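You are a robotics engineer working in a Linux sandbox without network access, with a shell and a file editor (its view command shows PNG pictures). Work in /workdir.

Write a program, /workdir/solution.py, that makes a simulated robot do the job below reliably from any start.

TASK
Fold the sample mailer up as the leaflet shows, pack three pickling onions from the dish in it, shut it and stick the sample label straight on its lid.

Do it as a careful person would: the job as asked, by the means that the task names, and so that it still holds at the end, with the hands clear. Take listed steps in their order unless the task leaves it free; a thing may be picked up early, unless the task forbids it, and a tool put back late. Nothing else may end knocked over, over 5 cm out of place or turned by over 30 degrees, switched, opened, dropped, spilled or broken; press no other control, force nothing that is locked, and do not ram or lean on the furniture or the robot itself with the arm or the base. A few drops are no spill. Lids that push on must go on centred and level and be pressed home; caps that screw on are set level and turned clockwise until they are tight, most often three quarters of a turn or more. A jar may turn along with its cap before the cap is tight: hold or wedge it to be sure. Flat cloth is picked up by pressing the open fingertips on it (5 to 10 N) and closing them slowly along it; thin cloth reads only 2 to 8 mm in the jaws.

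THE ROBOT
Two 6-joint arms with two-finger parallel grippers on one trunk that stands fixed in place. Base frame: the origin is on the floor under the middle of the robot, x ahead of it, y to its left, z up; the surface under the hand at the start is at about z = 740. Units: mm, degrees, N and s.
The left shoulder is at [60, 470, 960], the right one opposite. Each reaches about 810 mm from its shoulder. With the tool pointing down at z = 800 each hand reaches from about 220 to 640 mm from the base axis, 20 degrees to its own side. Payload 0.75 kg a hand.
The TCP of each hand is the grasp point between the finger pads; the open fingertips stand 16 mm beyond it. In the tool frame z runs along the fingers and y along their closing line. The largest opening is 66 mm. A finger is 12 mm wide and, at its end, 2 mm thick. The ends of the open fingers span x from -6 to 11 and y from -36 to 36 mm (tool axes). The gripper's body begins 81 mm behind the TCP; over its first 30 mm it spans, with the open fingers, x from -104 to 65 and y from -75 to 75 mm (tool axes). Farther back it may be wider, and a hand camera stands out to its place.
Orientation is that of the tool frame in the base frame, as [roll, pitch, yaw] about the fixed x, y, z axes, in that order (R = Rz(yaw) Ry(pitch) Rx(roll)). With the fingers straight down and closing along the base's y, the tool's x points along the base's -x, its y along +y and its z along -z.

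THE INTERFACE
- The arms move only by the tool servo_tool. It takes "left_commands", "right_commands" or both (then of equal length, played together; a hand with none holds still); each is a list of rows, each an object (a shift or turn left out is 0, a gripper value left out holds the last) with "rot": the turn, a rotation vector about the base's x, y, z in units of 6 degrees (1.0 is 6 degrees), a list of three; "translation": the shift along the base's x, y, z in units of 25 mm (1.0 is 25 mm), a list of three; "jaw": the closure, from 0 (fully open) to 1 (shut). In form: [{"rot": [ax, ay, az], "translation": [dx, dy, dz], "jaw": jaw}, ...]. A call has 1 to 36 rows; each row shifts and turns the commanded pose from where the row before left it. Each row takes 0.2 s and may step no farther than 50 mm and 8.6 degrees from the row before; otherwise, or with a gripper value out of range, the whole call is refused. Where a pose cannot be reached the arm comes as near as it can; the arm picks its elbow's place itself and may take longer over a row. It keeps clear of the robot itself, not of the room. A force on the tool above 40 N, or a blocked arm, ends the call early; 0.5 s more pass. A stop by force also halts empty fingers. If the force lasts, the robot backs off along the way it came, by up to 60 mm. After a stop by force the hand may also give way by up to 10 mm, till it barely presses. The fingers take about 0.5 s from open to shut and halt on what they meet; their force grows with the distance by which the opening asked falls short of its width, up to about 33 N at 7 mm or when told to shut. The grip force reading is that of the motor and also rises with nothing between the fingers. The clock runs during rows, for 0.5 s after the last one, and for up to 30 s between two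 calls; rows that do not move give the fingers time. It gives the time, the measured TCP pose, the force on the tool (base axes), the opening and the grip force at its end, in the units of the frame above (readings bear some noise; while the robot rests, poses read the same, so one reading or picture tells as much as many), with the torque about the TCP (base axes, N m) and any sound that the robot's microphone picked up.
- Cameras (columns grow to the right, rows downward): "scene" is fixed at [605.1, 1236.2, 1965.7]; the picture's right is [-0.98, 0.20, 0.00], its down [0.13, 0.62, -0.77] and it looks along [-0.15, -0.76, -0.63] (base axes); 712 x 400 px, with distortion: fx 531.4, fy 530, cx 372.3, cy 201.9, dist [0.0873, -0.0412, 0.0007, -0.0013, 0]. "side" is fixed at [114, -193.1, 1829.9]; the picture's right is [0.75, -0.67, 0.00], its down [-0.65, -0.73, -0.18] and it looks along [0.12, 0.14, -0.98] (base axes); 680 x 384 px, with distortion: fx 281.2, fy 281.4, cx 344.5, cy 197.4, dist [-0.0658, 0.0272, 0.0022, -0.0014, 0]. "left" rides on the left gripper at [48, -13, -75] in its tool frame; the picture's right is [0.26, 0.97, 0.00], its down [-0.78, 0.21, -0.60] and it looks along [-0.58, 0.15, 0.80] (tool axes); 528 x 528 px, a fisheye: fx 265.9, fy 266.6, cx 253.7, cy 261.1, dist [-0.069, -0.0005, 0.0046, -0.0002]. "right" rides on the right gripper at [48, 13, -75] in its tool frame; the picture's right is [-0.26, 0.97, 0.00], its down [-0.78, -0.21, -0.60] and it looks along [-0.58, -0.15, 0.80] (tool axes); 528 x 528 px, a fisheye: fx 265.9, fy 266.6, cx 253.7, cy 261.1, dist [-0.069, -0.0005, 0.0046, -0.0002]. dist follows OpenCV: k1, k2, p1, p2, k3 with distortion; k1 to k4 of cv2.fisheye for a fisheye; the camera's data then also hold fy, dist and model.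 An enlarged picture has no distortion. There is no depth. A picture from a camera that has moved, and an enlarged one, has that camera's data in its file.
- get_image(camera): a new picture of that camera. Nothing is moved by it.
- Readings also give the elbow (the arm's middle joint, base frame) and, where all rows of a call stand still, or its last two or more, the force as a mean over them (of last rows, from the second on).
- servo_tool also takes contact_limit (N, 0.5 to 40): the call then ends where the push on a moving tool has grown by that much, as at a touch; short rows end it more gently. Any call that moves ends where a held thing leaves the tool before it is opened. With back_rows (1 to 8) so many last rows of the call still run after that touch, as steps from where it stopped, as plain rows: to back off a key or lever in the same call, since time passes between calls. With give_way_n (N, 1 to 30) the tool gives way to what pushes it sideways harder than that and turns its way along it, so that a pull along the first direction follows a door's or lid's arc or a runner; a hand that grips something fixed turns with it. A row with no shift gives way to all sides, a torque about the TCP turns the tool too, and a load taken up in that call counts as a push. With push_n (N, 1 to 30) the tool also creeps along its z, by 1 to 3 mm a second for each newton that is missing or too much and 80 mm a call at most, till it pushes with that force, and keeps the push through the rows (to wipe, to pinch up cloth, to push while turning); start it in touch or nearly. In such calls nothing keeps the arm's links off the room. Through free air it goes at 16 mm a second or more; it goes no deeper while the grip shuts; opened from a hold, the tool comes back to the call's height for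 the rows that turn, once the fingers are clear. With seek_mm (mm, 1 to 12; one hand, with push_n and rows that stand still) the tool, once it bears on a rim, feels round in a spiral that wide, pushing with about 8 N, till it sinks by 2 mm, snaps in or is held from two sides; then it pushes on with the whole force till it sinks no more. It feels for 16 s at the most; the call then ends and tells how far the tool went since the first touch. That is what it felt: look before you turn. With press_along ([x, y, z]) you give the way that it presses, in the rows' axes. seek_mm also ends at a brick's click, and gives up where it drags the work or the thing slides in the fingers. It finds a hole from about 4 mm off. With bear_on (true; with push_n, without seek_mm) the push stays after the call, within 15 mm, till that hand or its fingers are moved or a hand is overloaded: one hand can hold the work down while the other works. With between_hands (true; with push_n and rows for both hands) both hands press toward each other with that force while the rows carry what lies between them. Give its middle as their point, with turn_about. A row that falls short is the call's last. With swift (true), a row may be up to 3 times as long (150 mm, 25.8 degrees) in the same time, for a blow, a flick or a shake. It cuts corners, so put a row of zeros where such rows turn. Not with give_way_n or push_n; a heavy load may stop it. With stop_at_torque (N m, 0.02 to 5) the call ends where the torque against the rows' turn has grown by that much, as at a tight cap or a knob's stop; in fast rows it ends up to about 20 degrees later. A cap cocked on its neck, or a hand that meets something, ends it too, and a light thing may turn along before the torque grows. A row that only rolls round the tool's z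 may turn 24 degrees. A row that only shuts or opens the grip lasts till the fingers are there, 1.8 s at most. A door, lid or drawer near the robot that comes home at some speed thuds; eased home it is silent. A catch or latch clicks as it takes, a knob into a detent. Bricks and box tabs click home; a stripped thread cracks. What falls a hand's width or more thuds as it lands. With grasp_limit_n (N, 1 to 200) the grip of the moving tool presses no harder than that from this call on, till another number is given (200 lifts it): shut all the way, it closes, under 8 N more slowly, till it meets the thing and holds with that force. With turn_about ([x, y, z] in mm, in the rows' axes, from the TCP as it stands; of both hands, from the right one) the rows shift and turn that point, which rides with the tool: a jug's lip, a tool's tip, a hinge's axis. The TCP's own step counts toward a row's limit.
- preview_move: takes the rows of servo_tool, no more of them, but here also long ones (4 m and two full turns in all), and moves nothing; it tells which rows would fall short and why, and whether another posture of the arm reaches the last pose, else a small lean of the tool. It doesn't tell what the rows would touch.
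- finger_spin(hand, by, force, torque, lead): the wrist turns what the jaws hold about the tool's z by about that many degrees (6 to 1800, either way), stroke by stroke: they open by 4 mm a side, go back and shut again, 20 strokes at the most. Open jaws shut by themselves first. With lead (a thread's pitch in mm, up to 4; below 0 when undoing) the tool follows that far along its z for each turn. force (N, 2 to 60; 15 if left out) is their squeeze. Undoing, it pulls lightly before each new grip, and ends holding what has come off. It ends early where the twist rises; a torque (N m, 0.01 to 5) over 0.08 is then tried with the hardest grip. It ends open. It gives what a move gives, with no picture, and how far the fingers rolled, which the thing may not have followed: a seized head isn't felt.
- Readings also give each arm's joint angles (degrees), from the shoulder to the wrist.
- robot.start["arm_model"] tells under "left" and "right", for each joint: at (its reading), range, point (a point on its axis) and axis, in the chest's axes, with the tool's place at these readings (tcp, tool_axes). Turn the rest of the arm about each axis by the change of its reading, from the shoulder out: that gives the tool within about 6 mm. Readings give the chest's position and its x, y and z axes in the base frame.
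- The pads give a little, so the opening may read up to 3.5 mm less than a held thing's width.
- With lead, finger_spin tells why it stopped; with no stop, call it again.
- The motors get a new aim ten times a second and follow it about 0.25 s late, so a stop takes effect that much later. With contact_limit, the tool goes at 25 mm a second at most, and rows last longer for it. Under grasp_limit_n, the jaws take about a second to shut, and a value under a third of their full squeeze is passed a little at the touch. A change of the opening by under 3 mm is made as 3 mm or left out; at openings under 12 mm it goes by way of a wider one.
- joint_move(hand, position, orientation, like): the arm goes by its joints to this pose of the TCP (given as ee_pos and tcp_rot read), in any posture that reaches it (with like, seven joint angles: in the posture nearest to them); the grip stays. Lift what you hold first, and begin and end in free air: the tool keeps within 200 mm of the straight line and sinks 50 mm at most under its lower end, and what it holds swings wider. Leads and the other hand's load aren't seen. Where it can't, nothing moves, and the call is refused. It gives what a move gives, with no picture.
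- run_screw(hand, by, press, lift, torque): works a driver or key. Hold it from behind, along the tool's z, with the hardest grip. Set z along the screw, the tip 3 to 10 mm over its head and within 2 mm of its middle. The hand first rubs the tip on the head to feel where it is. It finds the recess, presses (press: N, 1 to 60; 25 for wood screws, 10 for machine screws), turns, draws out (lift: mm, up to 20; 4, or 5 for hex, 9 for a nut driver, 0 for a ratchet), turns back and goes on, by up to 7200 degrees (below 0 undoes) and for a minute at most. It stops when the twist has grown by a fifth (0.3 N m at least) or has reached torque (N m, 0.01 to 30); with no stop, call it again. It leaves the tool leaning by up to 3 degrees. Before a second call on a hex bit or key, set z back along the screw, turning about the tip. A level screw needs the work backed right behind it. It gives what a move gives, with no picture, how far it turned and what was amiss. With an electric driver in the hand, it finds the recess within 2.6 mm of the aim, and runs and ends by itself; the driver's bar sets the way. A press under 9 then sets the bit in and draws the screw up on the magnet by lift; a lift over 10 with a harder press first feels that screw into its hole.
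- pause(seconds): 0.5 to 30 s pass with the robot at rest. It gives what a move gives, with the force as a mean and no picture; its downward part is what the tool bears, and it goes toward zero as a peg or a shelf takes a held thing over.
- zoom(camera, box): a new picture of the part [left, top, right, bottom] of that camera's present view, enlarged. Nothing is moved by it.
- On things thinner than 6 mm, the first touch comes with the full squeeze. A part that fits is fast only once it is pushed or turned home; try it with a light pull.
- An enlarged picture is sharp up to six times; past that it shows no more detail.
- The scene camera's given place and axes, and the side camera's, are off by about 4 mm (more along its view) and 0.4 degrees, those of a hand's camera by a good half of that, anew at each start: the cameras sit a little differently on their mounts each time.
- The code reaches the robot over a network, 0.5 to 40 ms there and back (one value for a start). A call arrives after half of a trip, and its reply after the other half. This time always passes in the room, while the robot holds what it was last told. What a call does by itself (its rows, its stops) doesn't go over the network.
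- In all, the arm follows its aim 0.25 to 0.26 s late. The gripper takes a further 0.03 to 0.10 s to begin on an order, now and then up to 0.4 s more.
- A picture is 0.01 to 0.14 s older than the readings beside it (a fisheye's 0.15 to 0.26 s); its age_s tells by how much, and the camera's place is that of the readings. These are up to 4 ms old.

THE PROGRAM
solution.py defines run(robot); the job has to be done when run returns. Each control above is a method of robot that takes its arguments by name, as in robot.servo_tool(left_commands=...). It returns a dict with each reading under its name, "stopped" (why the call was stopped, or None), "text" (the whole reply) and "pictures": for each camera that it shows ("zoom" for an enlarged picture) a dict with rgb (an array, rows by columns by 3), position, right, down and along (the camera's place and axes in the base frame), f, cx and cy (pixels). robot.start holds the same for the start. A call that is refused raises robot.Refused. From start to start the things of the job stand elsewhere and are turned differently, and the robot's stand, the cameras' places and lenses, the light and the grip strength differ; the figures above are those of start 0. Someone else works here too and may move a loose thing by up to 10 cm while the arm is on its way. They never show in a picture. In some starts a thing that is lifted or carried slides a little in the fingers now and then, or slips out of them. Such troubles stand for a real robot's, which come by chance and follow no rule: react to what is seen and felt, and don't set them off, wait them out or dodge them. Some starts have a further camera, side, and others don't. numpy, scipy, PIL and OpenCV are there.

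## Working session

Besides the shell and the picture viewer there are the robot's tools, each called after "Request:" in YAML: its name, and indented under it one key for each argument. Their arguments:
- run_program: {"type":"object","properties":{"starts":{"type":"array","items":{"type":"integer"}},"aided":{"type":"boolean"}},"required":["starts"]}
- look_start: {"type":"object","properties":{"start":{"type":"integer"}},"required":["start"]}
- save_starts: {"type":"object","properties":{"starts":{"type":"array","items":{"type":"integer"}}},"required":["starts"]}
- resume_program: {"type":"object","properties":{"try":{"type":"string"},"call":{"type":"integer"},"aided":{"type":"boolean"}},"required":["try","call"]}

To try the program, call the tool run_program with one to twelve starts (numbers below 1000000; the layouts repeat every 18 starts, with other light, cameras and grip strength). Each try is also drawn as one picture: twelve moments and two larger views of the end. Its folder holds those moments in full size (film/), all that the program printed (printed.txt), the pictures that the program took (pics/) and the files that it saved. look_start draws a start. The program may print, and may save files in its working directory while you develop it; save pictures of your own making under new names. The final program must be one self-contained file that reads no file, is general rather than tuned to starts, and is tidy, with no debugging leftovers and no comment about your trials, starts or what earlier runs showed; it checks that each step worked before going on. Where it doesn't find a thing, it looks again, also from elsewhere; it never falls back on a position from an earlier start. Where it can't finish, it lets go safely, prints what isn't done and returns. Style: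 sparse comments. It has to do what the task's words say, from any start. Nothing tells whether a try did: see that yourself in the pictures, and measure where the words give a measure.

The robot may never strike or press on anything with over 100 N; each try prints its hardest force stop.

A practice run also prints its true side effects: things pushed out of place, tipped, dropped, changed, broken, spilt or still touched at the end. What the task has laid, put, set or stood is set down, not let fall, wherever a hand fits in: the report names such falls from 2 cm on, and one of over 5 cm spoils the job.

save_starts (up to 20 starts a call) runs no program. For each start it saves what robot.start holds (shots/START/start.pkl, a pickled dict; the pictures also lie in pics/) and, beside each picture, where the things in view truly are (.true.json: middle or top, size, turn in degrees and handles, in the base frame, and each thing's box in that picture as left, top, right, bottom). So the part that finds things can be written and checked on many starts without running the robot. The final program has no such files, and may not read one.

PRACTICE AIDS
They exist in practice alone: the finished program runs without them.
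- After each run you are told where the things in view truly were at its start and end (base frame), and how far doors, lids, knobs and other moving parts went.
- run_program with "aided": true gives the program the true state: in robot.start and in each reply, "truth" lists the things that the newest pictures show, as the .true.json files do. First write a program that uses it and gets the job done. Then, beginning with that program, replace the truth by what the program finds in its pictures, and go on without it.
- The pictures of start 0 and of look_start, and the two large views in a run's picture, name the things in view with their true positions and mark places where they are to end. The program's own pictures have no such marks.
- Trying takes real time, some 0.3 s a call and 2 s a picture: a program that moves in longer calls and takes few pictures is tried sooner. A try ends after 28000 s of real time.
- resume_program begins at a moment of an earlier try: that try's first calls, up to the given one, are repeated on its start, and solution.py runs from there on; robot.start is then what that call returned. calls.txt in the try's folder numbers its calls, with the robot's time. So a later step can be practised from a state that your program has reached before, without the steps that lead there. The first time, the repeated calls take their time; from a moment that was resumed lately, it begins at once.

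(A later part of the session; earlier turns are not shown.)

```bash
cd /workdir && cat exp/dev.py; cat src/j_label.py
```

```text
import pickle, os
LOG = None
def log(*a):
    global LOG
    if LOG is None:
        LOG = open('log.txt', 'w')
    print(*[np.round(x,1) if isinstance(x,(float,np.floating)) else x for x in a], file=LOG, flush=True)
np.set_printoptions(precision=1, suppress=True, linewidth=200)
TRUE_NAMES = {'front wall':'front','back wall':'back','lid':'lid','tuck flap':'tuck'}
for _s,_S in (('left','L'),('right','R')):
    for _a,_b in (('outer wall','outer'),('wall top','top'),('inner wall','inner'),('front ear','frontear'),('back ear','backear'),('lid wing','wing')):
        TRUE_NAMES[_s+' '+_a]=_b+_S
def truth(reply):
    out={}
    for t in reply.get('truth',[]):
        if t['name']=='sample mailer': out['at']=(*t['centre'],t['yaw'],t['tilt']);out['tilt']=t['tilt']
        elif 'now' in t: out[TRUE_NAMES[t['name'][14:]]]=t['now']
    return out
def snap(g,tag,P=None,size=260,cams=('scene',),say=False):
    from PIL import Image
    out={}
    for cam in cams:
        if cam in ('left','right'):
            r=g.robot.get_image(camera=cam);im=r['pictures'][cam]['rgb']
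        else:
            v=View(g.views[cam]);c=v.project(P);s=size*v.f[0]/np.linalg.norm(P-v.T[:3,3])
            h,w=v.rgb.shape[:2]
            box=[max(0,c[0]-s*.7),max(0,c[1]-s*.5),min(w,c[0]+s*.7),min(h,c[1]+s*.5)]
            r=g.robot.zoom(camera=cam,box=[int(b) for b in box]);im=r['pictures']['zoom']['rgb']
        im=np.ascontiguousarray(im);cv2.putText(im,tag,(5,18),0,.6,(255,255,0),1,cv2.LINE_AA)
        snap.n=getattr(snap,'n',0)+1
        os.makedirs('snap',exist_ok=True);Image.fromarray(im).save(f'snap/{snap.n:03d}_{tag}_{cam}.png')
        out.update(truth(r))
    if say: log('  ',tag,out)
    return out
def save(g,M,name):
    r=g.robot;g.robot=None
    def flat(o): return {k:v for k,v in o.__dict__.items()}
    pickle.dump(dict(views=g.views,M=flat(M),src={k:flat(v) for k,v in g.sources.items()}),open(name+'.pkl','wb'))
    g.robot=r;log('saved',name,'t',g.reply['time'])
def restore(robot,path):
    d=pickle.load(open(path,'rb'))
    g=Rig.__new__(Rig);g.robot=robot;g.clicks=0;g.views=d['views'];g.sources={}
    for k,v in d['src'].items():
        c=Hand if k in('left','right') else FixedCamera
        o=c.__new__(c);o.__dict__.update(v);g.sources[k]=o
    g.left,g.right=g.sources['left'],g.sources['right'];g.hands=(g.left,g.right)
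    M=Mailer(0,0,0);M.__dict__.update(d['M']);M.angles.setdefault('tilt',0.0);g.fixed={n:View(p) for n,p in g.views.items() if n not in('left','right')}
    g.wait()
    return g,M
TIP=vec(2,0,17)
def tipat(M,p,z,x,tip=TIP):
    R=aim(vec(*z),vec(*x));return M.T@pose(R,vec(*p)-R@tip)
def tip(M,h,tip=TIP): return apply(inv(M.T)@h.T,tip)
def mf(M,h): return M.T[:3,:3].T@h.force
def follow(g,M,T0):
    """dev: shift M by the true change of place since T0 (truth 'at')"""
    a=truth(g.reply).get('at')
    if a is None: return T0
    M.place=M.place+vec(a[0]-T0[0],a[1]-T0[1],a[3]-T0[3]);return a
BODY={'rail':((-25,-77,-112),(25,77,-82)),'cam':((40,-32,-100),(65,32,-75)),'lump':((-104,-27,-150),(-30,27,-105)),'wrist':((-35,-35,-235),(35,35,-112))}
def _pts(lo,hi):
    g=np.stack(np.meshgrid(*[np.linspace(a,b,max(2,int((b-a)/12)+1)) for a,b in zip(lo,hi)],indexing='ij'),-1).reshape(-1,3)
    return g[np.any((g==lo)|(g==hi),1)]
BPTS=np.vstack([_pts(*b) for b in BODY.values()])
def bdist(T,P):
    q=apply(inv(T),P);best=(1e9,'',0)
    for n,(lo,hi) in BODY.items():
        d=np.maximum(lo-q,q-hi);d=np.linalg.norm(np.maximum(d,0),axis=1)+np.minimum(d.max(1),0)
        if d.min()<best[0]: best=(d.min(),n,d.argmin())
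    return best
def near_things(b,limit=12):
    g=b.rig;out=[];M=b.mailer.copy();M.angles.update({k:v for k,v in getattr(b,'seen',{}).items() if k!='at'})
    F=M.frames()[EDGE_PANEL];E=np.einsum('kij,kj->ki',F[:,:3,:3],EDGE_AT)+F[:,:3,3]
    for h in g.hands:
        P=apply(h.T,BPTS);n=h.name[0]
        d=np.maximum(P[:,0]-175,np.maximum(P[:,2]-850,805-P[:,2])).min()
        if d<limit: out.append(f'{n}:platform {d:.0f}')
        if P[:,2].min()-TABLE<limit: out.append(f'{n}:table {P[:,2].min()-TABLE:.0f}')
        d,part,k=bdist(h.T,E)
        if d<limit: out.append(f'{n}:{part}-{list(PANELS)[EDGE_PANEL[k]]} {d:.0f}')
    d=bdist(g.left.T,apply(g.right.T,BPTS))
    if d[0]<40: out.append(f'hands {d[0]:.0f}')
    return ' '.join(out)
def rep(b,tag,*names,pic=None,cams=('scene',),size=330):
    """dev: log truth; pic -> snapshot"""
    if not hasattr(b,'seen'): b.seen={}
    b.seen.update(truth(b.rig.reply))
    if 'side' in b.rig.views and names and getattr(b,'fresh',0): b.seen.update(truth(b.rig.robot.get_image(camera='side')))
    if pic is not None: b.seen.update(snap(b.rig,tag,apply(b.mailer.T,pic),size,cams))
    log(tag,' '.join(f'{n[:1] if len(n)<7 else n}{b.seen.get(n,np.nan):.0f}' for n in names),'at',[int(a) for a in b.seen.get('at',[])[:4] if not 700<a<800],near_things(b))
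def sync(b):
    """dev: place the model by the truth"""
    for c in ('scene','side'):
        if c in b.rig.views: b.seen.update(truth(b.rig.robot.get_image(camera=c)))
    a=b.seen['at'];b.mailer.place=vec(a[0],a[1],a[3])+b.bias
    b.mailer.angles.update({k:v for k,v in b.seen.items() if k!='at'})
def load(robot,path,cls):
    g,M=restore(robot,path);b=cls(g,M);b.seen={}
    d=pickle.load(open(path,'rb'))
    b.bias=d.get('bias',0);b.__dict__.update(d.get('extra',{}))
    begin(b)
    if not b.around: b.around={'dish':box_points((250,250,740),(450,300,786)),'feeder':box_points((290,-500,740),(420,-395,816)),'leaflet':box_points((620,-150,740),(660,150,950))}
    return b
def keep(b,name):
    save(b.rig,b.mailer,name);d=pickle.load(open(name+'.pkl','rb'));d['bias']=0
    d['extra']={k:v for k,v in b.__dict__.items() if k not in('rig','mailer','seen','bias')};pickle.dump(d,open(name+'.pkl','wb'))
def where(b,h,tag,T=None,pic=None):
    T=h.aimed if T is None else T
    t=truth(b.rig.reply);at=t.pop('at',[])
    log('   ',tag,'err',b.mailer.T[:3,:3].T@(h.T-T)[:3,3],'w',h.width,'g',b.rig.reply.get(h.name+'_grasp_force'),[int(a) for a in at],' '.join(f'{k}={v:.0f}' for k,v in t.items() if abs(v)>1.5 and k[:3] in('inn','top','out','win')))
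    if getattr(b,'pics',0): snap(b.rig,tag,h.T[:3,3],90,b.pics)
def ears(b):
    r=b.rig.robot.get_image(camera='side' if 'side' in b.rig.views else 'scene')
    log('   ears',{t['name'][14:-4]:(t['centre'][2]-740,t['now']) for t in r['truth'] if t['name'].endswith(' ear')})
def close_up(b,cam,P,half,tag):
    from PIL import Image
    g=b.rig;s=g.shot(cam);P=apply(b.mailer.T,P);c=s.project(P);r=half*s.f[0]/np.linalg.norm(P-s.T[:3,3])
    rr=g.robot.zoom(camera=cam,box=[int(max(0,c[0]-r)),int(max(0,c[1]-r)),int(min(527,c[0]+r)),int(min(527,c[1]+r))]);im=np.ascontiguousarray(rr['pictures']['zoom']['rgb'])
    cv2.putText(im,tag,(5,18),0,.6,(255,255,0),1,cv2.LINE_AA);snap.n=getattr(snap,'n',0)+1
    os.makedirs('snap',exist_ok=True);Image.fromarray(im).save(f'snap/{snap.n:03d}_{tag}_{cam}.png')
def sounds(g): return [l for l in g.reply['text'].split('\n') if 'sound' in l.lower() or 'click' in l]
def heard(r):
    if r.get('heard'): log('HEARD',r['heard'])

FRESH={}
def seen(r):
    FRESH.update(truth(r));return r
def looked(b,shots,names):
    M=b.mailer;t=dict(FRESH);FRESH.clear();a=t.get('at');looked.n=getattr(looked,'n',0)+1
    if not hasattr(b,'seen'): b.seen={}
    b.seen.update(t)
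    import traceback;st=[f.name for f in traceback.extract_stack() if f.filename.endswith('solution.py')]
    off=[f'{k}={M.angles[k]:.0f}/{t.get(k,np.nan):.0f}'+(f'~{M.doubt[k]:.0f}' if k in names else '') for k in M.angles if k in names or abs(M.angles[k]-t.get(k,M.angles[k]))>5]
    log(f'look{looked.n}',st[-3],M.place.round().astype(int),'err',M.place-vec(a[0],a[1],a[3]) if a else '?','sup %.0f'%M.support,*off)
    os.makedirs('looks',exist_ok=True)
    pickle.dump(dict(M=M.__dict__,t=t,shots=[{k:(cv2.imencode('.png',v)[1] if k=='rgb' else v) for k,v in s.__dict__.items() if k in('rgb','T','f','c','k','fisheye','start','pivot','basis','sigma','error','given','state')}|{'src':[n for n,v in b.rig.sources.items() if v is s.source][0]} for s in shots],src={k:v.__dict__ for k,v in b.rig.sources.items()}),open(f'looks/{looked.n}.pkl','wb'))
def trace():
    import traceback,sys
    return '>'.join(f.name for f in traceback.extract_tb(sys.exc_info()[2])[1:])
TIMES={}
class Timed:
    def __init__(s,r): s.r=r;s.start=r.start;s.Refused=r.Refused
    def __getattr__(s,n):
        import time
        def f(**k):
            t=time.time();out=getattr(s.r,n)(**k);e=TIMES.setdefault(n,[0,0]);e[0]+=1;e[1]+=time.time()-t;return out
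        return f
def begin(b):
    import time
    b.rig.views=getattr(b.rig,'views',None) or b.rig.robot.start['pictures'];b.seen={};b.rig.robot=Timed(b.rig.robot);begin.t=time.time()
def times():
    import time
    log('TIMES %.0f cpu %.0f'%(time.time()-begin.t,time.process_time()),{k:(n,round(t)) for k,(n,t) in TIMES.items()})
def mark(b,step):
    name=getattr(step,'__name__',None) or step.func.__name__+suffix(step.args[0])
    b.n=getattr(b,'n',0)+1;log('==',b.n,name);keep(b,'s%d'%b.n)
def finish(b):
    times();log('END t',b.rig.reply['time']);label_state(b,'end',b.mailer.T)
    log(b.seen);snap(b.rig,'end',apply(b.mailer.T,(0,0,50)),300,tuple(b.rig.fixed))
def label_state(b,tag,F):
    h=b.rig.right
    t=[t for c in ('right','left','scene') for t in b.rig.robot.get_image(camera=c).get('truth',[]) if t['name']=='sample label'][:1]
    log('  label',tag,F[:3,:3].T@(h.T-h.aimed)[:3,3],h.width,[(apply(inv(F),k['centre']),round(wrap(k['yaw']-np.degrees(np.arctan2(F[1,0],F[0,0])))),k['tilt'],k['foot_top_z']) for k in t],near_things(b))


LID_TOP = 67.5


class Labeller(Packer):
    """The label: its free end is curled up between upright fingers, then it is laid on the lid."""

    def find_label(self):
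        """Where the label lies on its feeder."""
        rig, hand = self.rig, self.hand(1)
        for at in ((340, -385, 940), (400, -330, 980), (300, -440, 960)):
            self.go(1, pose(aim(-Z, -X), at), 0)
            shot = rig.shot(hand.name)
            place, clear = max((fit_label([shot], guess) for guess in spot_labels(shot)), key=lambda found: found[1])
            log("label", place, round(clear, 2))
            if clear > 0.45:
                self.around["feeder"] = apply(label_frame(place, TABLE), box_points((-22, -60, 0), (99, 60, 76), 10))
                return place
        raise Failed("there is no label on the feeder")

    def take_label(self):
        rig, hand = self.rig, self.hand(1)
        place = self.find_label()
        self.go(1, label_frame(place) @ pose(aim(-Z, -Y), (10, 45, 60)), 0)
        place, clear = fit_label([rig.shot(hand.name)], place, reach=6)
        log("label", place, round(clear, 2))
        if clear < 0.35:
            raise Moved("the label has been moved")
        L = label_frame(place)

        def at(along, up, gap=66.0, tilt=11):
            """The tip of the finger on the robot's side, measured from the label's free end."""
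            R = aim(-lean(-tilt), -Y)
            return L @ pose(R, vec(along - 45, 0, up) - R @ (2, -np.sign(R[0, 1]) * gap / 2, 16)), 1 - gap / 66

        self.go(1, *at(-7, 16), 100)
        self.land({hand: at(-7, -12.6)[0]}, 3)
        rig.fly({hand: [(*at(-5, -10), np.zeros(3))]}, speed=3, within=1.5)
        rig.move({hand: [at(1, -7.5), at(7, -3), at(13, 3), at(19, 9)]}, speed=2)
        label_state(self, 'curl', L)
        rig.move({hand: [at(19, 9, gap) for gap in (58, 50, 42, 34, 26, 18, 10, 0, 0, 0)]}, speed=4, grasp_limit_n=200)
        rig.move({hand: [at(40, 35, 0), at(85, 85, 0), at(95, 110, 0)]}, speed=4.5)
        label_state(self, 'off', L)

    def lay_label(self, free=63):
        rig, hand, holder = self.rig, self.hand(1), self.hand(-1)

        def at(v, w, slope=50, gap=0):
            """The lower fingertip, measured from where the label's far end is to lie."""
            return self.tool(1, vec(18, 39.5 + v, LID_TOP + w), lean(90 - slope, -90), X, -Y, gap), 1 - gap / 66

        for _ in range(3):
            self.go(1, *at(-free * cos(50), free * sin(50) + 20), 170)
            if self.look() < 6:
                break
        rig.fly({hand: [at(-free * cos(50), free * sin(50) + 4)]}, within=1)
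        rig.move({hand: [at(-(free - 1.5) * cos(a), (free - 1.5) * sin(a)) for a in (46, 46, 35, 22, 8, 8)]}, speed=3)
        label_state(self, 'lay', self.mailer.T)
        T = self.tool(-1, vec(-12, 21, LID_TOP), lean(52, 15), facing(52, 15, 90))
        self.go(-1, shifted(T, 22 * Z), 1, 120)
        self.touch({holder: T}, 6)
        rig.move({hand: [at(1.5 - free, 7, 50, gap) for gap in (7, 14, 20, 20)]})
        rig.move({hand: [at(-20 - free, 8, 50, 20), at(-38 - free, 8, 52, 20)]}, speed=3)
        label_state(self, 'pulled', self.mailer.T)
        self.lift_off(1, -1)

    def label_on_lid(self):
        """The label's place on the lid (u, v and its turn from straight), if it is there."""
        rig, T = self.rig, self.mailer.T
        self.go(1, self.tool(1, vec(45, 0, 140), lean(10), -X), 1, 140)
        place, clear = fit_label([rig.shot("right")], vec(*apply(T, (17, 0, 0))[:2], self.mailer.place[2] + 90), TABLE + LID_TOP, 20)
        found = vec(*apply(inv(T), (*place[:2], TABLE))[:2], place[2] - self.mailer.place[2] - 90)
        log("on lid", found, round(clear, 2))
        return found if clear > 0.25 else None

    def smooth_label(self, u, v):
        """Wipes the label down, along its middle and its sides, while the other hand holds the lid."""
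        rig, hand = self.rig, self.hand(1)

        def at(across, along):
            return self.tool(1, vec(u + across, v + along, LID_TOP), lean(25, -20), facing(25, -20, 0))

        T = self.tool(-1, vec(66, 0, LID_TOP), lean(34))
        self.travel({hand: (shifted(at(0, 40), 20 * Z), 1), self.hand(-1): (shifted(T, 20 * Z), 1)}, 120)
        self.confirm()
        self.touch({self.hand(-1): T}, 9)
        height = self.touch({hand: at(0, 40)}, 4)[0]
        stops = np.array([(0, 40), (0, 36), (0, -42), (18, -40), (18, 40), (-18, 40), (-18, -44)])
        for a, b in zip(stops, stops[1:]):
            self.work({hand: [(shifted(at(*b), height * Z), 1, self.along(1, vec(*2 * unit(b - a), -4)))]}, speed=5)
        label_state(self, 'wiped', self.mailer.T)
        self.lift_off(1, -1)
```

```bash
cd /workdir && for s in 108 111 113 117 122 125 121 123 112 124; do echo "=== $s"; grep "^packed" runs/125_start$s/log.txt | tail -1 | cut -c1-200; awk '/lower_lid/{f=1} /place_label/{f=0} f' runs/125_start$s/log.txt | grep "^down\|^arc [6789]\|attempt\|==" | cut -c1-220 | head -9; done; for s in 118 119; do grep "^packed" runs/125_start$s/log.txt | tail -1 | cut -c1-200; done; ls runs/125_start118 runs/125_start118/snap
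```

```text
=== 108
packed [array([52.2, 28.9, 23. ]), array([  1.5, -13.2,  23. ]), array([-51.9,  20.1,  23. ])]
== 14 lower_lid
down l-0 t110 b90 f90 w93 w104 at [391, -30, -87] 
arc 66 [-1.1 -2.2  2.6] l65 t105 b91 f89 w93 w103 at [397, -29, -87] 
arc 68 [-0.   2.1  5.2] l64 t105 b91 f89 w93 w103 at [397, -29, -87] 
arc 72 [1.4 2.3 3.3] l68 t104 b91 f89 w93 w103 at [394, -32, -87] 
arc 82 [1.3 2.4 2.4] l79 t99 b91 f89 w93 w103 at [393, -33, -87] 
arc 91 [1.3 2.5 1.5] l89 t91 b91 f89 w93 w103 at [393, -33, -87] 
arc 95 [0.5 3.  3.7] l91 t88 b91 f89 w93 w103 at [393, -32, -87] 
look55 attempt [389 -33 -87] err [-3.8 -0.3 -0.4] sup 655 lid=87/nan~1 wingR=96/103
=== 111
packed [array([52.6, 20.8, 23. ]), array([-50. ,  20.4,  23. ]), array([  1.5, -11.2,  23. ])]
== 14 lower_lid
down l1 t114 b90 f90 w91 w104 at [382, -23, -89] 
arc 66 [-2.8 -2.5  2. ] l65 t110 b91 f90 w91 w103 at [388, -23, -89] 
arc 68 [-1.3  1.9  5.5] l64 t105 b91 f89 w91 w103 at [388, -23, -89] 
arc 72 [-1.2  4.3  5.8] l67 t105 b91 f89 w91 w103 at [386, -23, -89] 
arc 82 [-0.4  3.3  1.6] l80 t98 b91 f89 w91 w103 at [385, -24, -90] 
arc 91 [-0.1  2.3  3.2] l88 t91 b91 f89 w91 w103 at [385, -24, -90] 
arc 95 [-1.1  2.8  4.9] l91 t88 b91 f89 w91 w103 at [385, -24, -90] 
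look53 attempt [385 -27 -90] err [-0.3 -2.5  0.1] sup 737 lid=94/nan~2
=== 113
packed [array([51.4, 19.7, 23. ]), array([  0.9, -14.1,  23. ]), array([-52.8,  16.3,  23. ])]
== 13 lower_lid
down l-1 t113 b90 f89 w95 w104 at [378, -29, -88] 
arc 66 [-0.7 -0.4  2.2] l64 t105 b91 f90 w95 w103 at [388, -27, -88] 
arc 68 [0.2 3.6 4.5] l64 t105 b91 f89 w95 w103 at [388, -27, -88] 
arc 72 [0.2 4.1 5.2] l67 t104 b91 f89 w95 w103 at [386, -28, -88] 
arc 82 [0.6 3.2 2.2] l79 t99 b91 f89 w95 w103 at [384, -28, -88] 
arc 91 [0.2 3.5 2.4] l88 t92 b91 f89 w95 w103 at [384, -28, -88] 
arc 95 [0.1 3.5 3.7] l91 t88 b91 f89 w95 w103 at [384, -28, -88] 
look59 attempt [384 -25 -88] err [ 0.3  2.7 -0.4] sup 670 lid=86/nan~1 wingR=97/103
=== 117
packed [array([55.4, 21.8, 23. ]), array([  2.9, -14.7,  23. ]), array([-46.2,  19.1,  23. ])]
== 18 lower_lid
down l-0 t111 b90 f90 w94 w104 at [377, -33, -89] 
arc 66 [-0.9 -1.7  2.3] l66 t105 b91 f90 w94 w103 at [385, -33, -89] 
arc 68 [0.5 1.8 4.3] l66 t105 b91 f90 w94 w103 at [384, -34, -89] 
arc 72 [-0.1  3.2  6. ] l68 t104 b91 f89 w94 w103 at [381, -34, -89] 
arc 82 [0.1 2.5 2.3] l81 t98 b91 f89 w94 w103 at [379, -34, -89] 
arc 91 [0.3 2.6 2.8] l89 t90 b91 f89 w94 w102 at [379, -34, -89] 
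arc 95 [-0.5  2.7  5.8] l91 t88 b91 f89 w94 w102 at [379, -34, -89] 
look82 attempt [383 -34 -89] err [ 3.7  0.2 -0.2] sup 556 lid=85/nan~1 wingR=96/102
=== 122
packed [array([50.9, 20.7, 23. ]), array([ -4.9, -12.1,  23. ]), array([-50.7,  30.7,  23. ])]
== 13 lower_lid
down l-1 t110 b90 f89 w91 w104 at [383, -33, -87] 
arc 66 [-3.8 -2.5  2.5] l65 t106 b91 f90 w91 w103 at [387, -31, -87] 
arc 68 [-1.5  1.1  6.9] l63 t106 b91 f89 w91 w103 at [386, -32, -87] 
arc 72 [-2.   3.9  4.2] l68 t104 b91 f89 w91 w103 at [386, -32, -87] 
arc 82 [-1.4  3.7  3.7] l78 t100 b91 f89 w91 w103 at [384, -33, -87] 
arc 91 [-1.6  3.6  3. ] l88 t92 b91 f89 w91 w103 at [384, -33, -87] 
arc 95 [-2.2  3.8  4.1] l91 t88 b91 f89 w91 w102 at [384, -33, -87] 
look55 attempt [383 -32 -87] err [-0.7  1.7  0.7] sup 699 lid=88/nan~1 wingL=97/91
=== 125
packed [array([52.1, 21.4, 23. ]), array([-52.1,  17.2,  23. ]), array([ -0.1, -11.1,  23. ])]
== 13 lower_lid
down l0 t110 b90 f90 w93 w104 at [377, -33, -87] 
arc 66 [-3.  -3.7  2.5] l64 t107 b91 f90 w93 w103 at [380, -31, -87] 
arc 68 [-1.1  2.   5.3] l63 t105 b91 f89 w93 w103 at [380, -31, -87] 
arc 72 [-0.6  1.7  4.1] l68 t104 b91 f89 w93 w103 at [376, -32, -88] 
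arc 82 [-0.3  2.4  2.6] l79 t99 b91 f89 w93 w103 at [376, -32, -88] 
arc 91 [0.2 1.4 2.7] l88 t91 b91 f89 w93 w103 at [375, -32, -88] 
arc 95 [0.2 1.2 4.6] l91 t88 b91 f89 w93 w103 at [375, -32, -88] 
look56 attempt [377 -33 -88] err [ 1.8 -1.1 -0.3] sup 526 lid=87/nan~1 wingR=95/103
=== 121
packed [array([52.2, 23.1, 23. ]), array([-53.5,  19.1,  23. ]), array([ -1.8, -12.5,  23. ])]
== 12 lower_lid
down l-1 t109 b90 f89 w93 w104 at [379, -38, -88] 
arc 66 [-5.1  2.6 13.2] l58 t107 b91 f90 w93 w103 at [384, -36, -87] 
arc 68 [-3.2  2.2  6.7] l64 t88 b91 f89 w93 w103 at [384, -36, -87] 
arc 72 [-2.6  3.9  5.8] l68 t77 b91 f89 w93 w103 at [382, -37, -87] 
arc 82 [-1.8  3.   3.8] l79 t77 b91 f89 w93 w103 at [381, -39, -88] 
arc 91 [-3.4  4.1  7.2] l86 t57 b91 f91 w93 w103 at [381, -38, -88] 
arc 95 [-4.9  5.4 12.3] l86 t50 b91 f91 w93 w102 at [382, -36, -88] 
look52 attempt [370 -40 -88] err [-2.2  0.6  1. ] sup 434 lid=50/48~0
=== 123
packed [array([51.1, 18.6, 23. ]), array([ -3.5, -11.9,  23. ]), array([-49.9,  19.5,  23. ])]
== 12 lower_lid
down l2 t115 b90 f89 w92 w104 at [386, -24, -89] 
arc 66 [-2.3 -2.   1.8] l67 t94 b91 f90 w91 w103 at [397, -25, -89] 
arc 68 [-0.4  1.7  3.8] l67 t79 b91 f90 w91 w103 at [397, -26, -89] 
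arc 72 [-0.6  2.4  5.1] l70 t75 b91 f90 w91 w103 at [393, -27, -89] 
arc 82 [-0.   2.3  2.9] l80 t75 b91 f90 w91 w103 at [391, -28, -89] 
arc 91 [-0.8  3.   7.3] l86 t55 b91 f91 w91 w103 at [392, -27, -90] 
arc 95 [-2.9  4.8 11.9] l86 t50 b91 f91 w91 w103 at [394, -25, -90] 
look49 attempt [381 -34 -91] err [-3.9 -5.   0.3] sup 533 lid=50/nan~0
=== 112
packed [array([49.8, 15.5, 23. ]), array([ -1.9, -13.2,  23. ]), array([-50. ,  17.5,  23. ])]
== 13 lower_lid
down l-1 t111 b90 f89 w91 w104 at [384, -25, -89] 
arc 66 [-3.4 -2.8  3.3] l65 t106 b91 f90 w91 w103 at [389, -24, -89] 
arc 68 [-2.3  1.3  6.1] l64 t105 b91 f90 w91 w103 at [389, -24, -89] 
arc 72 [-1.6  3.2  8. ] l66 t105 b91 f89 w91 w103 at [386, -26, -89] 
arc 82 [-1.6  2.9  4.3] l79 t99 b91 f89 w91 w103 at [385, -26, -89] 
arc 91 [-1.3  2.5  4.1] l88 t92 b91 f89 w91 w103 at [385, -27, -89] 
arc 95 [-2.   2.9  5.6] l91 t88 b91 f89 w91 w103 at [385, -26, -89] 
look55 attempt [383 -30 -90] err [-1.7 -3.  -0.8] sup 645 lid=85/nan~1 wingR=95/103 wingL=81/91
=== 124
packed [array([50.8, 17.2, 23. ]), array([  0.8, -13. ,  23. ]), array([-48.1,  22.9,  23. ])]
== 14 lower_lid
down l-1 t111 b90 f89 w91 w104 at [376, -33, -89] 
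arc 66 [-1.8 -1.5  3. ] l64 t107 b91 f90 w91 w103 at [382, -33, -90] 
arc 68 [-1.   1.9  5.6] l64 t105 b91 f89 w91 w103 at [381, -33, -90] 
arc 72 [-0.8  5.2  8. ] l65 t105 b91 f89 w91 w103 at [380, -34, -90] 
arc 82 [0.2 3.2 3.7] l79 t99 b91 f89 w91 w103 at [378, -35, -90] 
arc 91 [0.1 3.2 2.8] l89 t91 b91 f89 w91 w103 at [378, -35, -90] 
arc 95 [-0.6  3.8  5. ] l91 t88 b91 f89 w91 w103 at [378, -34, -90] 
look58 attempt [382 -37 -90] err [ 4.3 -1.6  0.4] sup 544 lid=86/nan~1 wingR=95/103
packed [array([52.3, 28.1, 23. ]), array([-52.7,  15.2,  23. ]), array([ -3.8, -18.6,  23. ])]
packed [array([49. , 19.1, 23. ]), array([ -0.8, -14.5,  23. ]), array([-51.5,  14.9,  23. ])]
runs/125_start118:
calls.txt
film
film.png
log.txt
looks
pics
printed.txt
s1.pkl
s10.pkl
s11.pkl
s12.pkl
s13.pkl
s14.pkl
s15.pkl
s16.pkl
s17.pkl
s18.pkl
s2.pkl
s3.pkl
s4.pkl
s5.pkl
s6.pkl
s7.pkl
s8.pkl
s9.pkl
snap
solution.py

runs/125_start118/snap:
001_end_scene.png
002_end_side.png
```

```bash
cd /workdir; cat src/c_model.py; for s in 108 111 113 117 122 125 121 123 112 124; do echo "=== $s"; awk '/lower_lid/{f=1} /place_label/{f=0} f' runs/125_start$s/log.txt | grep "^arc \(0\|15\|30\|45\|56\|66\) \|confirm" | cut -c1-220 | head -7; done
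```

```text
CARD = 3.0


def blank_panels():
    """Panels of the flat blank: parent, a point on the crease, the way out, outline."""
    def both(half):
        return half + [(-u, v) for u, v in half[::-1]]

    notch = [(10 * cos(a), -121.4 + 10 * sin(a)) for a in (0, 30, 60, 89)]
    panels = {
        "base": (None, (0, 0), (0, 1), both([(98.3, -56.5), (98.3, 56.5)])),
        "front": ("base", (0, -56.5), (0, -1), both(notch[::-1] + [(95, -121.4), (95, -56.5)])),
        "back": ("base", (0, 56.5), (0, 1), both([(95, 56.5), (95, 121.4)])),
        "lid": ("back", (0, 121.4), (0, 1), both([(87.3, 121.4), (87.3, 231.2)])),
        "tuck": ("lid", (0, 231.2), (0, 1), both(
            [(82.3, 231.2), (82.3, 268), (80.3, 277), (76, 283), (70, 287.5), (62, 289.3)])),
    }
    ear = [(95, 58.8), (143.5, 58.8), (147, 62), (147, 103), (123.5, 117.6), (95, 119)]
    wing = [(87.3, 123), (101.7, 126.7), (113.3, 133.7), (123.3, 143), (135, 156.3),
            (142.5, 170), (142.5, 203.5), (87.3, 223.3)]
    for s, side in ((1, "R"), (-1, "L")):
        for name, parent, u, outline in (
                ("outer", "base", 98.3, [(98.3, -57.7), (163.2, -57.7), (163.2, 57.7), (98.3, 57.7)]),
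                ("top", "outer" + side, 163.2, [(163.2, -54), (170.1, -53.6), (170.1, 53.6), (163.2, 54)]),
                ("inner", "top" + side, 170.1, [(170.1, -53.6), (234.3, -50.7), (234.3, 50.7), (170.1, 53.6)]),
                ("backear", "back", 95, ear),
                ("frontear", "front", 95, [(a, -b) for a, b in ear[::-1]]),
                ("wing", "lid", 87.3, wing)):
            panels[name + side] = (parent, (s * u, 0), (s, 0), [(s * a, b) for a, b in outline[::s]])
    return panels


PANELS = blank_panels()
CREASES = list(PANELS)[1:]


def hinge(at, out, angle):
    c, s, d, p = cos(angle), sin(angle), vec(*out, 0), vec(*at, 0)
    R = np.eye(3) + (c - 1) * (np.outer(d, d) + np.outer(Z, Z)) + s * (np.outer(Z, d) - np.outer(d, Z))
    return pose(R, p - R @ p)


def panel_frames(angles):
    """Where each panel lies in the mailer's frame (u right, v back, w up). "tilt" lifts all before the back wall."""
    tilt = angles.get("tilt", 0)
    frames = {"base": pose(p=(0, 0, CARD / 2)) @ hinge((0, 56.5), (0, -1), tilt)}
    for name in CREASES:
        parent, at, out, _ = PANELS[name]
        frames[name] = frames[parent] @ hinge(at, out, angles.get(name, 0) + tilt * (name == "back"))
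    return frames


def in_outline(name, q, margin=0.0):
    mask = OUTLINE_DEPTH[name]
    i = np.clip(np.rint(q[..., 1] + 130).astype(int), 0, mask.shape[0] - 1)
    j = np.clip(np.rint(q[..., 0] + 245).astype(int), 0, mask.shape[1] - 1)
    return mask[i, j] > margin


def outline_depth(outline):
    mask = np.zeros((430, 490), np.uint8)
    cv2.fillPoly(mask, [np.rint((np.array(outline) + (245, 130)) * 16).astype(np.int32)], 1, shift=4)
    return (ndimage.distance_transform_edt(mask) - ndimage.distance_transform_edt(1 - mask)).astype(np.float32)


OUTLINE_DEPTH = {name: outline_depth(p[3]) for name, p in PANELS.items()}


def edge_points(step=5.0):
    """Points along the panels' borders: panel, place, outward normal, and the panel beyond, if any."""
    rows = []
    for k, (name, (parent, _, _, outline)) in enumerate(PANELS.items()):
        outline = np.array(outline, float)
        joined = [n for n, p in PANELS.items() if p[0] == name or n == parent]
        for a, b in zip(outline, np.roll(outline, -1, 0)):
            length = np.linalg.norm(b - a)
            if length < 4.5:
                continue
            n = vec(b[1] - a[1], a[0] - b[0]) / length
            count = max(1, int(length / step))
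            for t in (np.arange(count) + 0.5) / count:
                p = a + t * (b - a)
                beyond = [list(PANELS).index(m) for m in joined if in_outline(m, p + 2 * n)]
                rows.append((k, *p, 0, *n, 0, beyond[0] if beyond else -1))
    rows = np.array(rows)
    return rows[:, 0].astype(int), rows[:, 1:4], rows[:, 4:7], rows[:, 7].astype(int)


EDGE_PANEL, EDGE_AT, EDGE_OUT, EDGE_BEYOND = edge_points()

=== 108
look54 confirm [388 -30 -87] err [-3.2 -0.3  0.3] sup 583 wingR=96/104
arc 0 [-0.3 -2.6  0.8] l2 t115 b90 f90 w93 w103 at [394, -30, -86] 
arc 15 [2.2 0.9 4.1] l11 t115 b91 f90 w93 w103 at [395, -31, -87] 
arc 30 [3.3 5.2 8.3] l22 t115 b91 f90 w93 w103 at [392, -32, -87] 
arc 45 [2.  2.6 9.4] l38 t115 b91 f90 w93 w103 at [393, -32, -87] 
arc 56 [-1.5 -3.   2.3] l55 t110 b91 f90 w93 w103 at [395, -29, -87] 
arc 66 [-1.1 -2.2  2.6] l65 t105 b91 f89 w93 w103 at [397, -29, -87] 
=== 111
look52 confirm [382 -26 -89] err [ 0.3 -3.2  0.3] sup 725
arc 0 [-1.4 -0.7  0.6] l4 t115 b90 f90 w91 w103 at [390, -22, -88] 
arc 15 [0.9 2.6 4.3] l12 t115 b91 f90 w91 w103 at [387, -24, -89] 
arc 30 [1.1 4.3 8.3] l24 t114 b91 f90 w91 w103 at [386, -24, -89] 
arc 45 [-1.   1.5  6.9] l40 t115 b91 f90 w91 w103 at [386, -23, -89] 
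arc 56 [-3.3 -1.6  2.3] l55 t114 b91 f90 w91 w103 at [387, -23, -89] 
arc 66 [-2.8 -2.5  2. ] l65 t110 b91 f90 w91 w103 at [388, -23, -89] 
=== 113
look58 confirm [378 -26 -88] err [ 0.3  2.6 -0.3] sup 580 wingR=97/104
arc 0 [-0.4 -2.9  0.5] l3 t115 b90 f89 w95 w103 at [382, -29, -88] 
arc 15 [1.1 2.  3.7] l11 t115 b91 f90 w95 w103 at [382, -29, -88] 
arc 30 [1.8 2.5 7.7] l24 t112 b91 f90 w95 w103 at [382, -30, -88] 
arc 45 [-0.6  0.   6.2] l42 t107 b91 f90 w95 w103 at [385, -27, -88] 
arc 56 [-2.  -1.3  0.8] l56 t106 b91 f90 w95 w103 at [387, -26, -88] 
arc 66 [-0.7 -0.4  2.2] l64 t105 b91 f90 w95 w103 at [388, -27, -88] 
=== 117
look81 confirm [381 -33 -88] err [4.  0.3 0.5] sup 485 wingR=96/104
arc 15 [2.5 0.5 5.4] l12 t115 b91 f90 w94 w103 at [381, -34, -89] 
arc 30 [2.7 6.  7.9] l24 t114 b91 f90 w94 w103 at [380, -35, -89] 
arc 45 [1.  0.2 7.2] l42 t110 b91 f90 w94 w103 at [380, -34, -89] 
arc 56 [-1.9 -3.4  1.8] l58 t106 b91 f90 w94 w103 at [382, -33, -89] 
arc 66 [-0.9 -1.7  2.3] l66 t105 b91 f90 w94 w103 at [385, -33, -89] 
=== 122
look54 confirm [384 -31 -87] err [0.7 1.8 0.5] sup 583 wingL=97/91
arc 0 [-2.  -0.5  1.5] l3 t115 b90 f89 w91 w103 at [386, -33, -86] 
arc 15 [0.7 3.2 4. ] l12 t115 b91 f90 w91 w103 at [386, -34, -87] 
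arc 30 [2.  5.  8.2] l23 t114 b91 f90 w91 w103 at [384, -35, -87] 
arc 45 [-1.4  3.6  9.4] l38 t115 b91 f90 w91 w103 at [385, -32, -87] 
arc 56 [-2.7 -3.4  1.6] l56 t109 b91 f90 w91 w103 at [386, -32, -87] 
arc 66 [-3.8 -2.5  2.5] l65 t106 b91 f90 w91 w103 at [387, -31, -87] 
=== 125
look55 confirm [379 -33 -87] err [ 2.1  0.1 -0.4] sup 350 wingR=95/104
arc 0 [ 0.  -1.1  2.3] l2 t115 b90 f90 w93 w104 at [377, -33, -87] 
arc 15 [0.6 1.1 4.8] l11 t115 b91 f90 w93 w103 at [378, -33, -87] 
arc 30 [1.6 4.  8.9] l23 t115 b91 f90 w93 w103 at [377, -33, -87] 
arc 45 [-0.2  1.1  8.9] l39 t115 b91 f90 w93 w103 at [377, -32, -88] 
arc 56 [-2.9 -2.6  2.9] l54 t114 b91 f90 w93 w103 at [379, -31, -88] 
arc 66 [-3.  -3.7  2.5] l64 t107 b91 f90 w93 w103 at [380, -31, -87] 
=== 121
look51 confirm [378 -37 -87] err [-0.7  1.   0.9] sup 529
arc 0 [-0.9  0.7  2.6] l2 t115 b90 f89 w93 w103 at [382, -38, -87] 
arc 15 [-0.4  4.2  4.8] l12 t115 b91 f90 w93 w103 at [382, -38, -87] 
arc 30 [-0.3  5.9  9.9] l24 t113 b91 f90 w93 w103 at [381, -38, -87] 
arc 45 [-2.   2.4  8.8] l40 t114 b91 f90 w93 w103 at [381, -38, -87] 
arc 56 [-4.1 -1.7  4.3] l55 t110 b91 f90 w93 w103 at [383, -37, -87] 
arc 66 [-5.1  2.6 13.2] l58 t107 b91 f90 w93 w103 at [384, -36, -87] 
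=== 123
look48 confirm [384 -29 -89] err [-2.1 -4.8 -0.1] sup 589
arc 15 [-0.   0.6  2.6] l15 t115 b91 f90 w92 w104 at [400, -25, -89] 
arc 30 [1.  3.1 5.2] l28 t115 b91 f90 w92 w103 at [396, -26, -89] 
arc 45 [-0.1  2.5  6.6] l44 t105 b91 f90 w91 w103 at [396, -26, -89] 
arc 56 [-2.8 -0.7  1.2] l58 t102 b91 f90 w91 w103 at [397, -25, -89] 
arc 66 [-2.3 -2.   1.8] l67 t94 b91 f90 w91 w103 at [397, -25, -89] 
look50 confirm [383 -34 -91] err [-1.6 -4.8  0.3] sup 490 tuck=89/60
=== 112
look54 confirm [381 -29 -89] err [-1.8 -3.8 -0.2] sup 479 wingR=95/104 wingL=81/91
arc 0 [-1.3 -0.8  2.8] l1 t115 b90 f89 w91 w103 at [386, -25, -89] 
arc 15 [0.9 1.9 5.7] l11 t115 b91 f90 w91 w103 at [386, -26, -89] 
arc 30 [ 1.2  5.  11.1] l23 t114 b91 f90 w91 w103 at [386, -26, -89] 
arc 45 [-0.9  1.6  9.7] l39 t115 b91 f90 w91 w103 at [386, -25, -89] 
arc 56 [-3.  -2.5  4.9] l54 t113 b91 f90 w91 w103 at [387, -24, -89] 
arc 66 [-3.4 -2.8  3.3] l65 t106 b91 f90 w91 w103 at [389, -24, -89] 
=== 124
look57 confirm [380 -35 -89] err [ 3.9 -2.2  0.1] sup 458 wingR=95/104
arc 0 [-0.7 -0.1  0.6] l3 t115 b90 f89 w91 w103 at [381, -32, -89] 
arc 15 [1.9 2.4 4.3] l12 t115 b91 f90 w91 w103 at [381, -34, -90] 
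arc 30 [2.5 4.7 8.2] l24 t114 b91 f90 w91 w103 at [379, -35, -90] 
arc 45 [0.9 1.5 7.2] l40 t115 b91 f90 w91 w103 at [379, -34, -90] 
arc 56 [-1.6 -2.   2.3] l55 t113 b91 f90 w91 w103 at [380, -33, -90] 
arc 66 [-1.8 -1.5  3. ] l64 t107 b91 f90 w91 w103 at [382, -33, -90] 
```

```bash
cd /workdir && for s in 112 124 108 111 113 117 122 125; do echo "=== $s"; awk '/place_label/{f=1} f' runs/125_start$s/log.txt | grep -v "^saved\|^bring\|touch press\|^look\|^{" | cut -c1-200 | head -11; done; diff src/j_label.py src_ctx10/j_label.py; ./pts.sh 125_start118 | tail -8; cat exp/e41.py
```

```text
=== 112
== 16 place_label
label [ 312.7 -435.6    5.1] 0.8
label [ 312.9 -434.9    5.8] 0.8
   touch right [6.6 1.9 0.7 0.3] xy [ 2. -1.] [-10.3  -1.3  24. ]
  label curl [ 0.  -0.3 -0.3] 66.0 [(array([20.6,  3.8, 10. ]), -90, 12, [815.0, 835.0])] 
  label off [0.6 1.3 0.3] 0.0 [(array([35.5,  2.3,  0. ]), -90, 0, [815.0, 815.0])] 
  label lay [ 1.2 -2.3 -0.6] 0.0 [(array([400.5, -37.4,  75. ]), 6, 0, [815.0, 815.0])] 
   touch left [7.1 4.5 4.4] xy [ 0.6 -1.7] [-5.4  5.1  6.1]
  label pulled [-0.7 -1.  -0.5] 20.2 [(array([400.5, -37.4,  75. ]), 6, 0, [815.0, 815.0])] 
on lid [36.3 -7.7  0.3] 0.1
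== 17 place_label
=== 124
== 15 place_label
label [ 326.3 -441.    24. ] 0.9
label [ 326.8 -440.6   24.2] 0.9
   touch right [ 6.8  1.   0.1 -0.1 -0.3] xy [2.6 0.5] [-9.  -2.8 25.9]
  label curl [ 0.1  0.8 -0.8] 66.0 [(array([10.2,  2.7,  0. ]), -90, 0, [815.0, 816.0])] 
  label off [-0.4  0.1 -1.1] 0.0 [(array([10.2,  2.7,  0. ]), -90, 0, [815.0, 816.0])] 
  label lay [-1.1  1.5  1.1] 0.0 [(array([396.8, -49.4,  75. ]), 24, 0, [815.0, 816.0])] 
   touch left [5.  5.4] xy [0.1 0.8] [ 0.8 -0.5  2.9]
  label pulled [-1.6  1.2  0.6] 20.1 [(array([396.8, -49.4,  75. ]), 24, 0, [815.0, 816.0])] 
on lid [35.9 -8.2  0.3] 0.1
== 16 place_label
=== 108
== 15 place_label
label [ 308.6 -436.4   27. ] 0.7
label [ 310.1 -435.9   27. ] 0.6
   touch right [ 6.4  2.   0.1 -0.1 -0.7] xy [1.2 0.1] [-12.1  -2.9  24.3]
  label curl [-0.3 -0.2  1.3] 66.1 [(array([20. , -4.7,  1. ]), -89, 1, [815.0, 816.0])] 
  label off [-0.1 -0.7  1.3] 0.0 [(array([20. , -4.7,  1. ]), -89, 1, [815.0, 816.0])] 
  label lay [1.1 0.7 0.6] 0.0 [(array([393.5, -76.3,  76. ]), 25, 1, [815.0, 816.0])] 
   touch left [6.4 2.3 2.2] xy [-0.5  1.8] [-4.7  4.1  5.2]
  label pulled [0.8 0.6 2.1] 19.9 [(array([393.5, -76.3,  76. ]), 25, 1, [815.0, 816.0])] 
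on lid [40.4 -8.6 -0.3] 0.1
== 16 place_label
=== 111
== 15 place_label
label [ 289.7 -422.7    7.6] 0.8
label [ 289.5 -422.2    8.3] 0.8
   touch right [ 6.3  2.3 -0.  -0.3 -0.6] xy [ 1.6 -1. ] [-5.8 -1.2 20.5]
  label curl [-0.9  0.3  0.8] 65.8 [(array([ 7.9,  2.1, 14. ]), -90, 0, [815.0, 842.0])] 
  label off [-0.1  0.3  1.5] 0.1 [(array([55.5,  3.2, 87. ]), -90, 80, [858.0, 947.0])] 
  label lay [ 1.  -0.5 -0.4] 0.1 [(array([16.3,  6.7, 79. ]), 0, 3, [807.0, 831.0])] 
   touch left [8.1 3.5 3.6] xy [ 0.9 -0.5] [-5.4  7.3  7.8]
  label pulled [ 1.6 -0.2 -2. ] 20.2 [(array([16.3,  0.7, 67. ]), 0, 2, [805.0, 808.0])] 
on lid [18.7  3.  -0.3] 1.0
== 16 press_label
=== 113
== 14 place_label
label [ 281.  -430.7   38. ] 0.9
label [ 281.  -431.2   37.7] 0.9
   touch right [6.5 0.8 0.6 0.6] xy [ 0.7 -0. ] [-9.6 -1.7 23.3]
  label curl [ 0.  -0.5  0.6] 65.7 [(array([ 9.5, -0.8,  0. ]), -90, 0, [815.0, 815.0])] 
  label off [1.5 0.1 1.8] 0.0 [(array([ 9.5, -0.8,  0. ]), -90, 0, [815.0, 815.0])] 
  label lay [0.4 1.4 0.4] 0.0 [(array([ 398.1, -104.8,   75. ]), 37, 0, [815.0, 815.0])] 
   touch left [7.9 3.5 3.4] xy [ 0.8 -1. ] [-7.5  7.9  6.1]
  label pulled [0.5 1.1 1. ] 20.1 [(array([ 398.1, -104.8,   75. ]), 37, 0, [815.0, 815.0])] 
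on lid [35.1 -7.8  0.4] 0.1
== 15 place_label
=== 117
== 19 place_label
label [ 397.  -405.3  -22.3] 0.9
label [ 398.3 -405.6  -22.6] 0.8
   touch right [ 5.   1.8  0.1 -0.4 -0.4] xy [-1.2  1.4] [-6.9 -1.4 17.3]
  label curl [ 1.5 -1.3  1.3] 66.0 [(array([ 4.7, -1.7, 14. ]), -90, 0, [815.0, 842.0])] 
  label off [ 1.5 -1.7  1.3] 0.0 [(array([51.5,  0.4, 87. ]), -90, 80, [857.0, 946.0])] 
  label lay [1.3 2.3 0.7] 0.0 [(array([17.2,  3.5, 78. ]), -1, 4, [806.0, 830.0])] 
   touch left [8.8 4.5 4.5] xy [-0.4 -2.1] [-7.   7.  10.1]
  label pulled [1.2 1.9 1.5] 20.2 [(array([17.1, -2.5, 67. ]), -1, 2, [805.0, 808.0])] 
on lid [17.1  4.  -0.4] 1.0
== 20 press_label
=== 122
== 14 place_label
label [ 324.3 -319.3    3.1] 0.7
label [ 325.1 -320.3    3.6] 0.8
   touch right [ 7.   1.1 -0.4 -1.5 -1.6] xy [2.5 0.4] [-5.5 -3.  18.9]
  label curl [-1.6 -0.3 -0.5] 66.0 [(array([ 3.8, -0.9, 13. ]), -91, 0, [815.0, 841.0])] 
  label off [-1.4  0.9  0.6] 0.0 [(array([47.9, -1.7, 96. ]), -91, 80, [867.0, 956.0])] 
  label lay [-1.6 -0.5 -0.9] 0.0 [(array([18.4, -2.9, 82. ]), -1, 12, [807.0, 837.0])] 
   touch left [4.6 4.4] xy [-2.   1.3] [-4.   5.4  4.1]
  label pulled [-0.7  0.3 -0.1] 20.2 [(array([19.1, -9. , 69. ]), -1, 6, [806.0, 812.0])] 
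on lid [17.4 -6.6  0. ] 1.0
== 15 press_label
=== 125
== 14 place_label
label [ 314.6 -378.4  -33.4] 0.8
label [ 313.6 -378.9  -33.7] 0.8
   touch right [ 5.9  1.4  0.2  0.  -0.4] xy [1.1 0.8] [-5.8 -0.7 19.7]
  label curl [ 0.3 -0.5 -0.3] 65.9 [(array([ 5.1, -1.5, 13. ]), -90, 0, [815.0, 841.0])] 
  label off [-0.2 -1.6 -0.2] 0.0 [(array([51.7, -2.9, 85. ]), -90, 80, [856.0, 945.0])] 
  label lay [-0.4  1.3  0.9] 0.0 [(array([15.7,  4.1, 80. ]), 0, 2, [808.0, 833.0])] 
   touch left [5.6 3.7 4.2] xy [ 2.9 -1.5] [-1.7  2.   4.7]
  label pulled [0.7 1.  0.5] 20.2 [(array([16.5, -3. , 66. ]), 1, 2, [804.0, 808.0])] 
on lid [16.7  0.7  0. ] 1.0
== 15 press_label
32c32
<         def at(along, up, gap=66.0, tilt=11):
---
>         def at(along, up, gap=66.0, tilt=8):
37,40c37,40
<         self.go(1, *at(-7, 16), 100)
<         self.land({hand: at(-7, -12.6)[0]}, 3)
<         rig.fly({hand: [(*at(-5, -10), np.zeros(3))]}, speed=3, within=1.5)
<         rig.move({hand: [at(1, -7.5), at(7, -3), at(13, 3), at(19, 9)]}, speed=2)
---
>         self.go(1, *at(-5, 20), 100)
>         self.land({hand: at(-5, -9.2)[0]}, 3)
>         rig.move({hand: [(*at(-4, -8), np.zeros(3))] * 2}, speed=3)
>         rig.move({hand: [at(1, -6), at(5, -2), at(11, 4), at(17, 9)]}, speed=2)
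42c42
<         rig.move({hand: [at(19, 9, gap) for gap in (58, 50, 42, 34, 26, 18, 10, 0, 0, 0)]}, speed=4, grasp_limit_n=200)
---
>         rig.move({hand: [at(17, 9, gap) for gap in (58, 50, 42, 34, 26, 18, 10, 0, 0, 0)]}, speed=4, grasp_limit_n=200)
51c51
<             return self.tool(1, vec(18, 39.5 + v, LID_TOP + w), lean(90 - slope, -90), X, -Y, gap), 1 - gap / 66
---
>             return self.tool(1, vec(17, 44 + v, LID_TOP + w), lean(90 - slope, -90), X, -Y, gap), 1 - gap / 66
60c60
<         T = self.tool(-1, vec(-12, 21, LID_TOP), lean(52, 15), facing(52, 15, 90))
---
>         T = self.tool(-1, vec(-12, 24, LID_TOP), lean(52, 15), facing(52, 15, 90))
s1:raise_back@43 s2:raise_front@159 s3:raise_front@237 s4:square_back@299 s5:earsL@336 s6:earsR@382 s7:side_wallL@429 s8:side_wallR@539 s9:pack_one@623 s10:pack_one@700 s11:pack_one@748 s12:fold_flaps@792 s13:lower_lid@848 s14:lower_lid@882 s15:lower_lid@906 s16:lower_lid@974 s17:lower_lid@993 s18:lower_lid@1016 
_run=run
def run(robot):
    if robot.start['time']<1: return _run(robot)
    import glob
    t=robot.start['time']
    for p in glob.glob('/workdir/runs/1[12-9]*/s*.pkl'):
        log0=open(os.path.dirname(p)+'/log.txt').read()
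        if 'saved %s t %s\n'%(os.path.basename(p)[:-4],round(t,1)) in log0 and np.abs(pickle.load(open(p,'rb'))['src']['left']['read'][:3,3]-robot.start['left_ee_pos']).max()<1: break
    else: raise Exception('no pkl for %s'%t)
    job=load(robot,p,Job);log(p)
    try: experiment(job)
    except Failed as e: log('GAVE UP',e,trace())
    finish(job)
def experiment(job):
    job.close();job.stick();job.withdraw()
```

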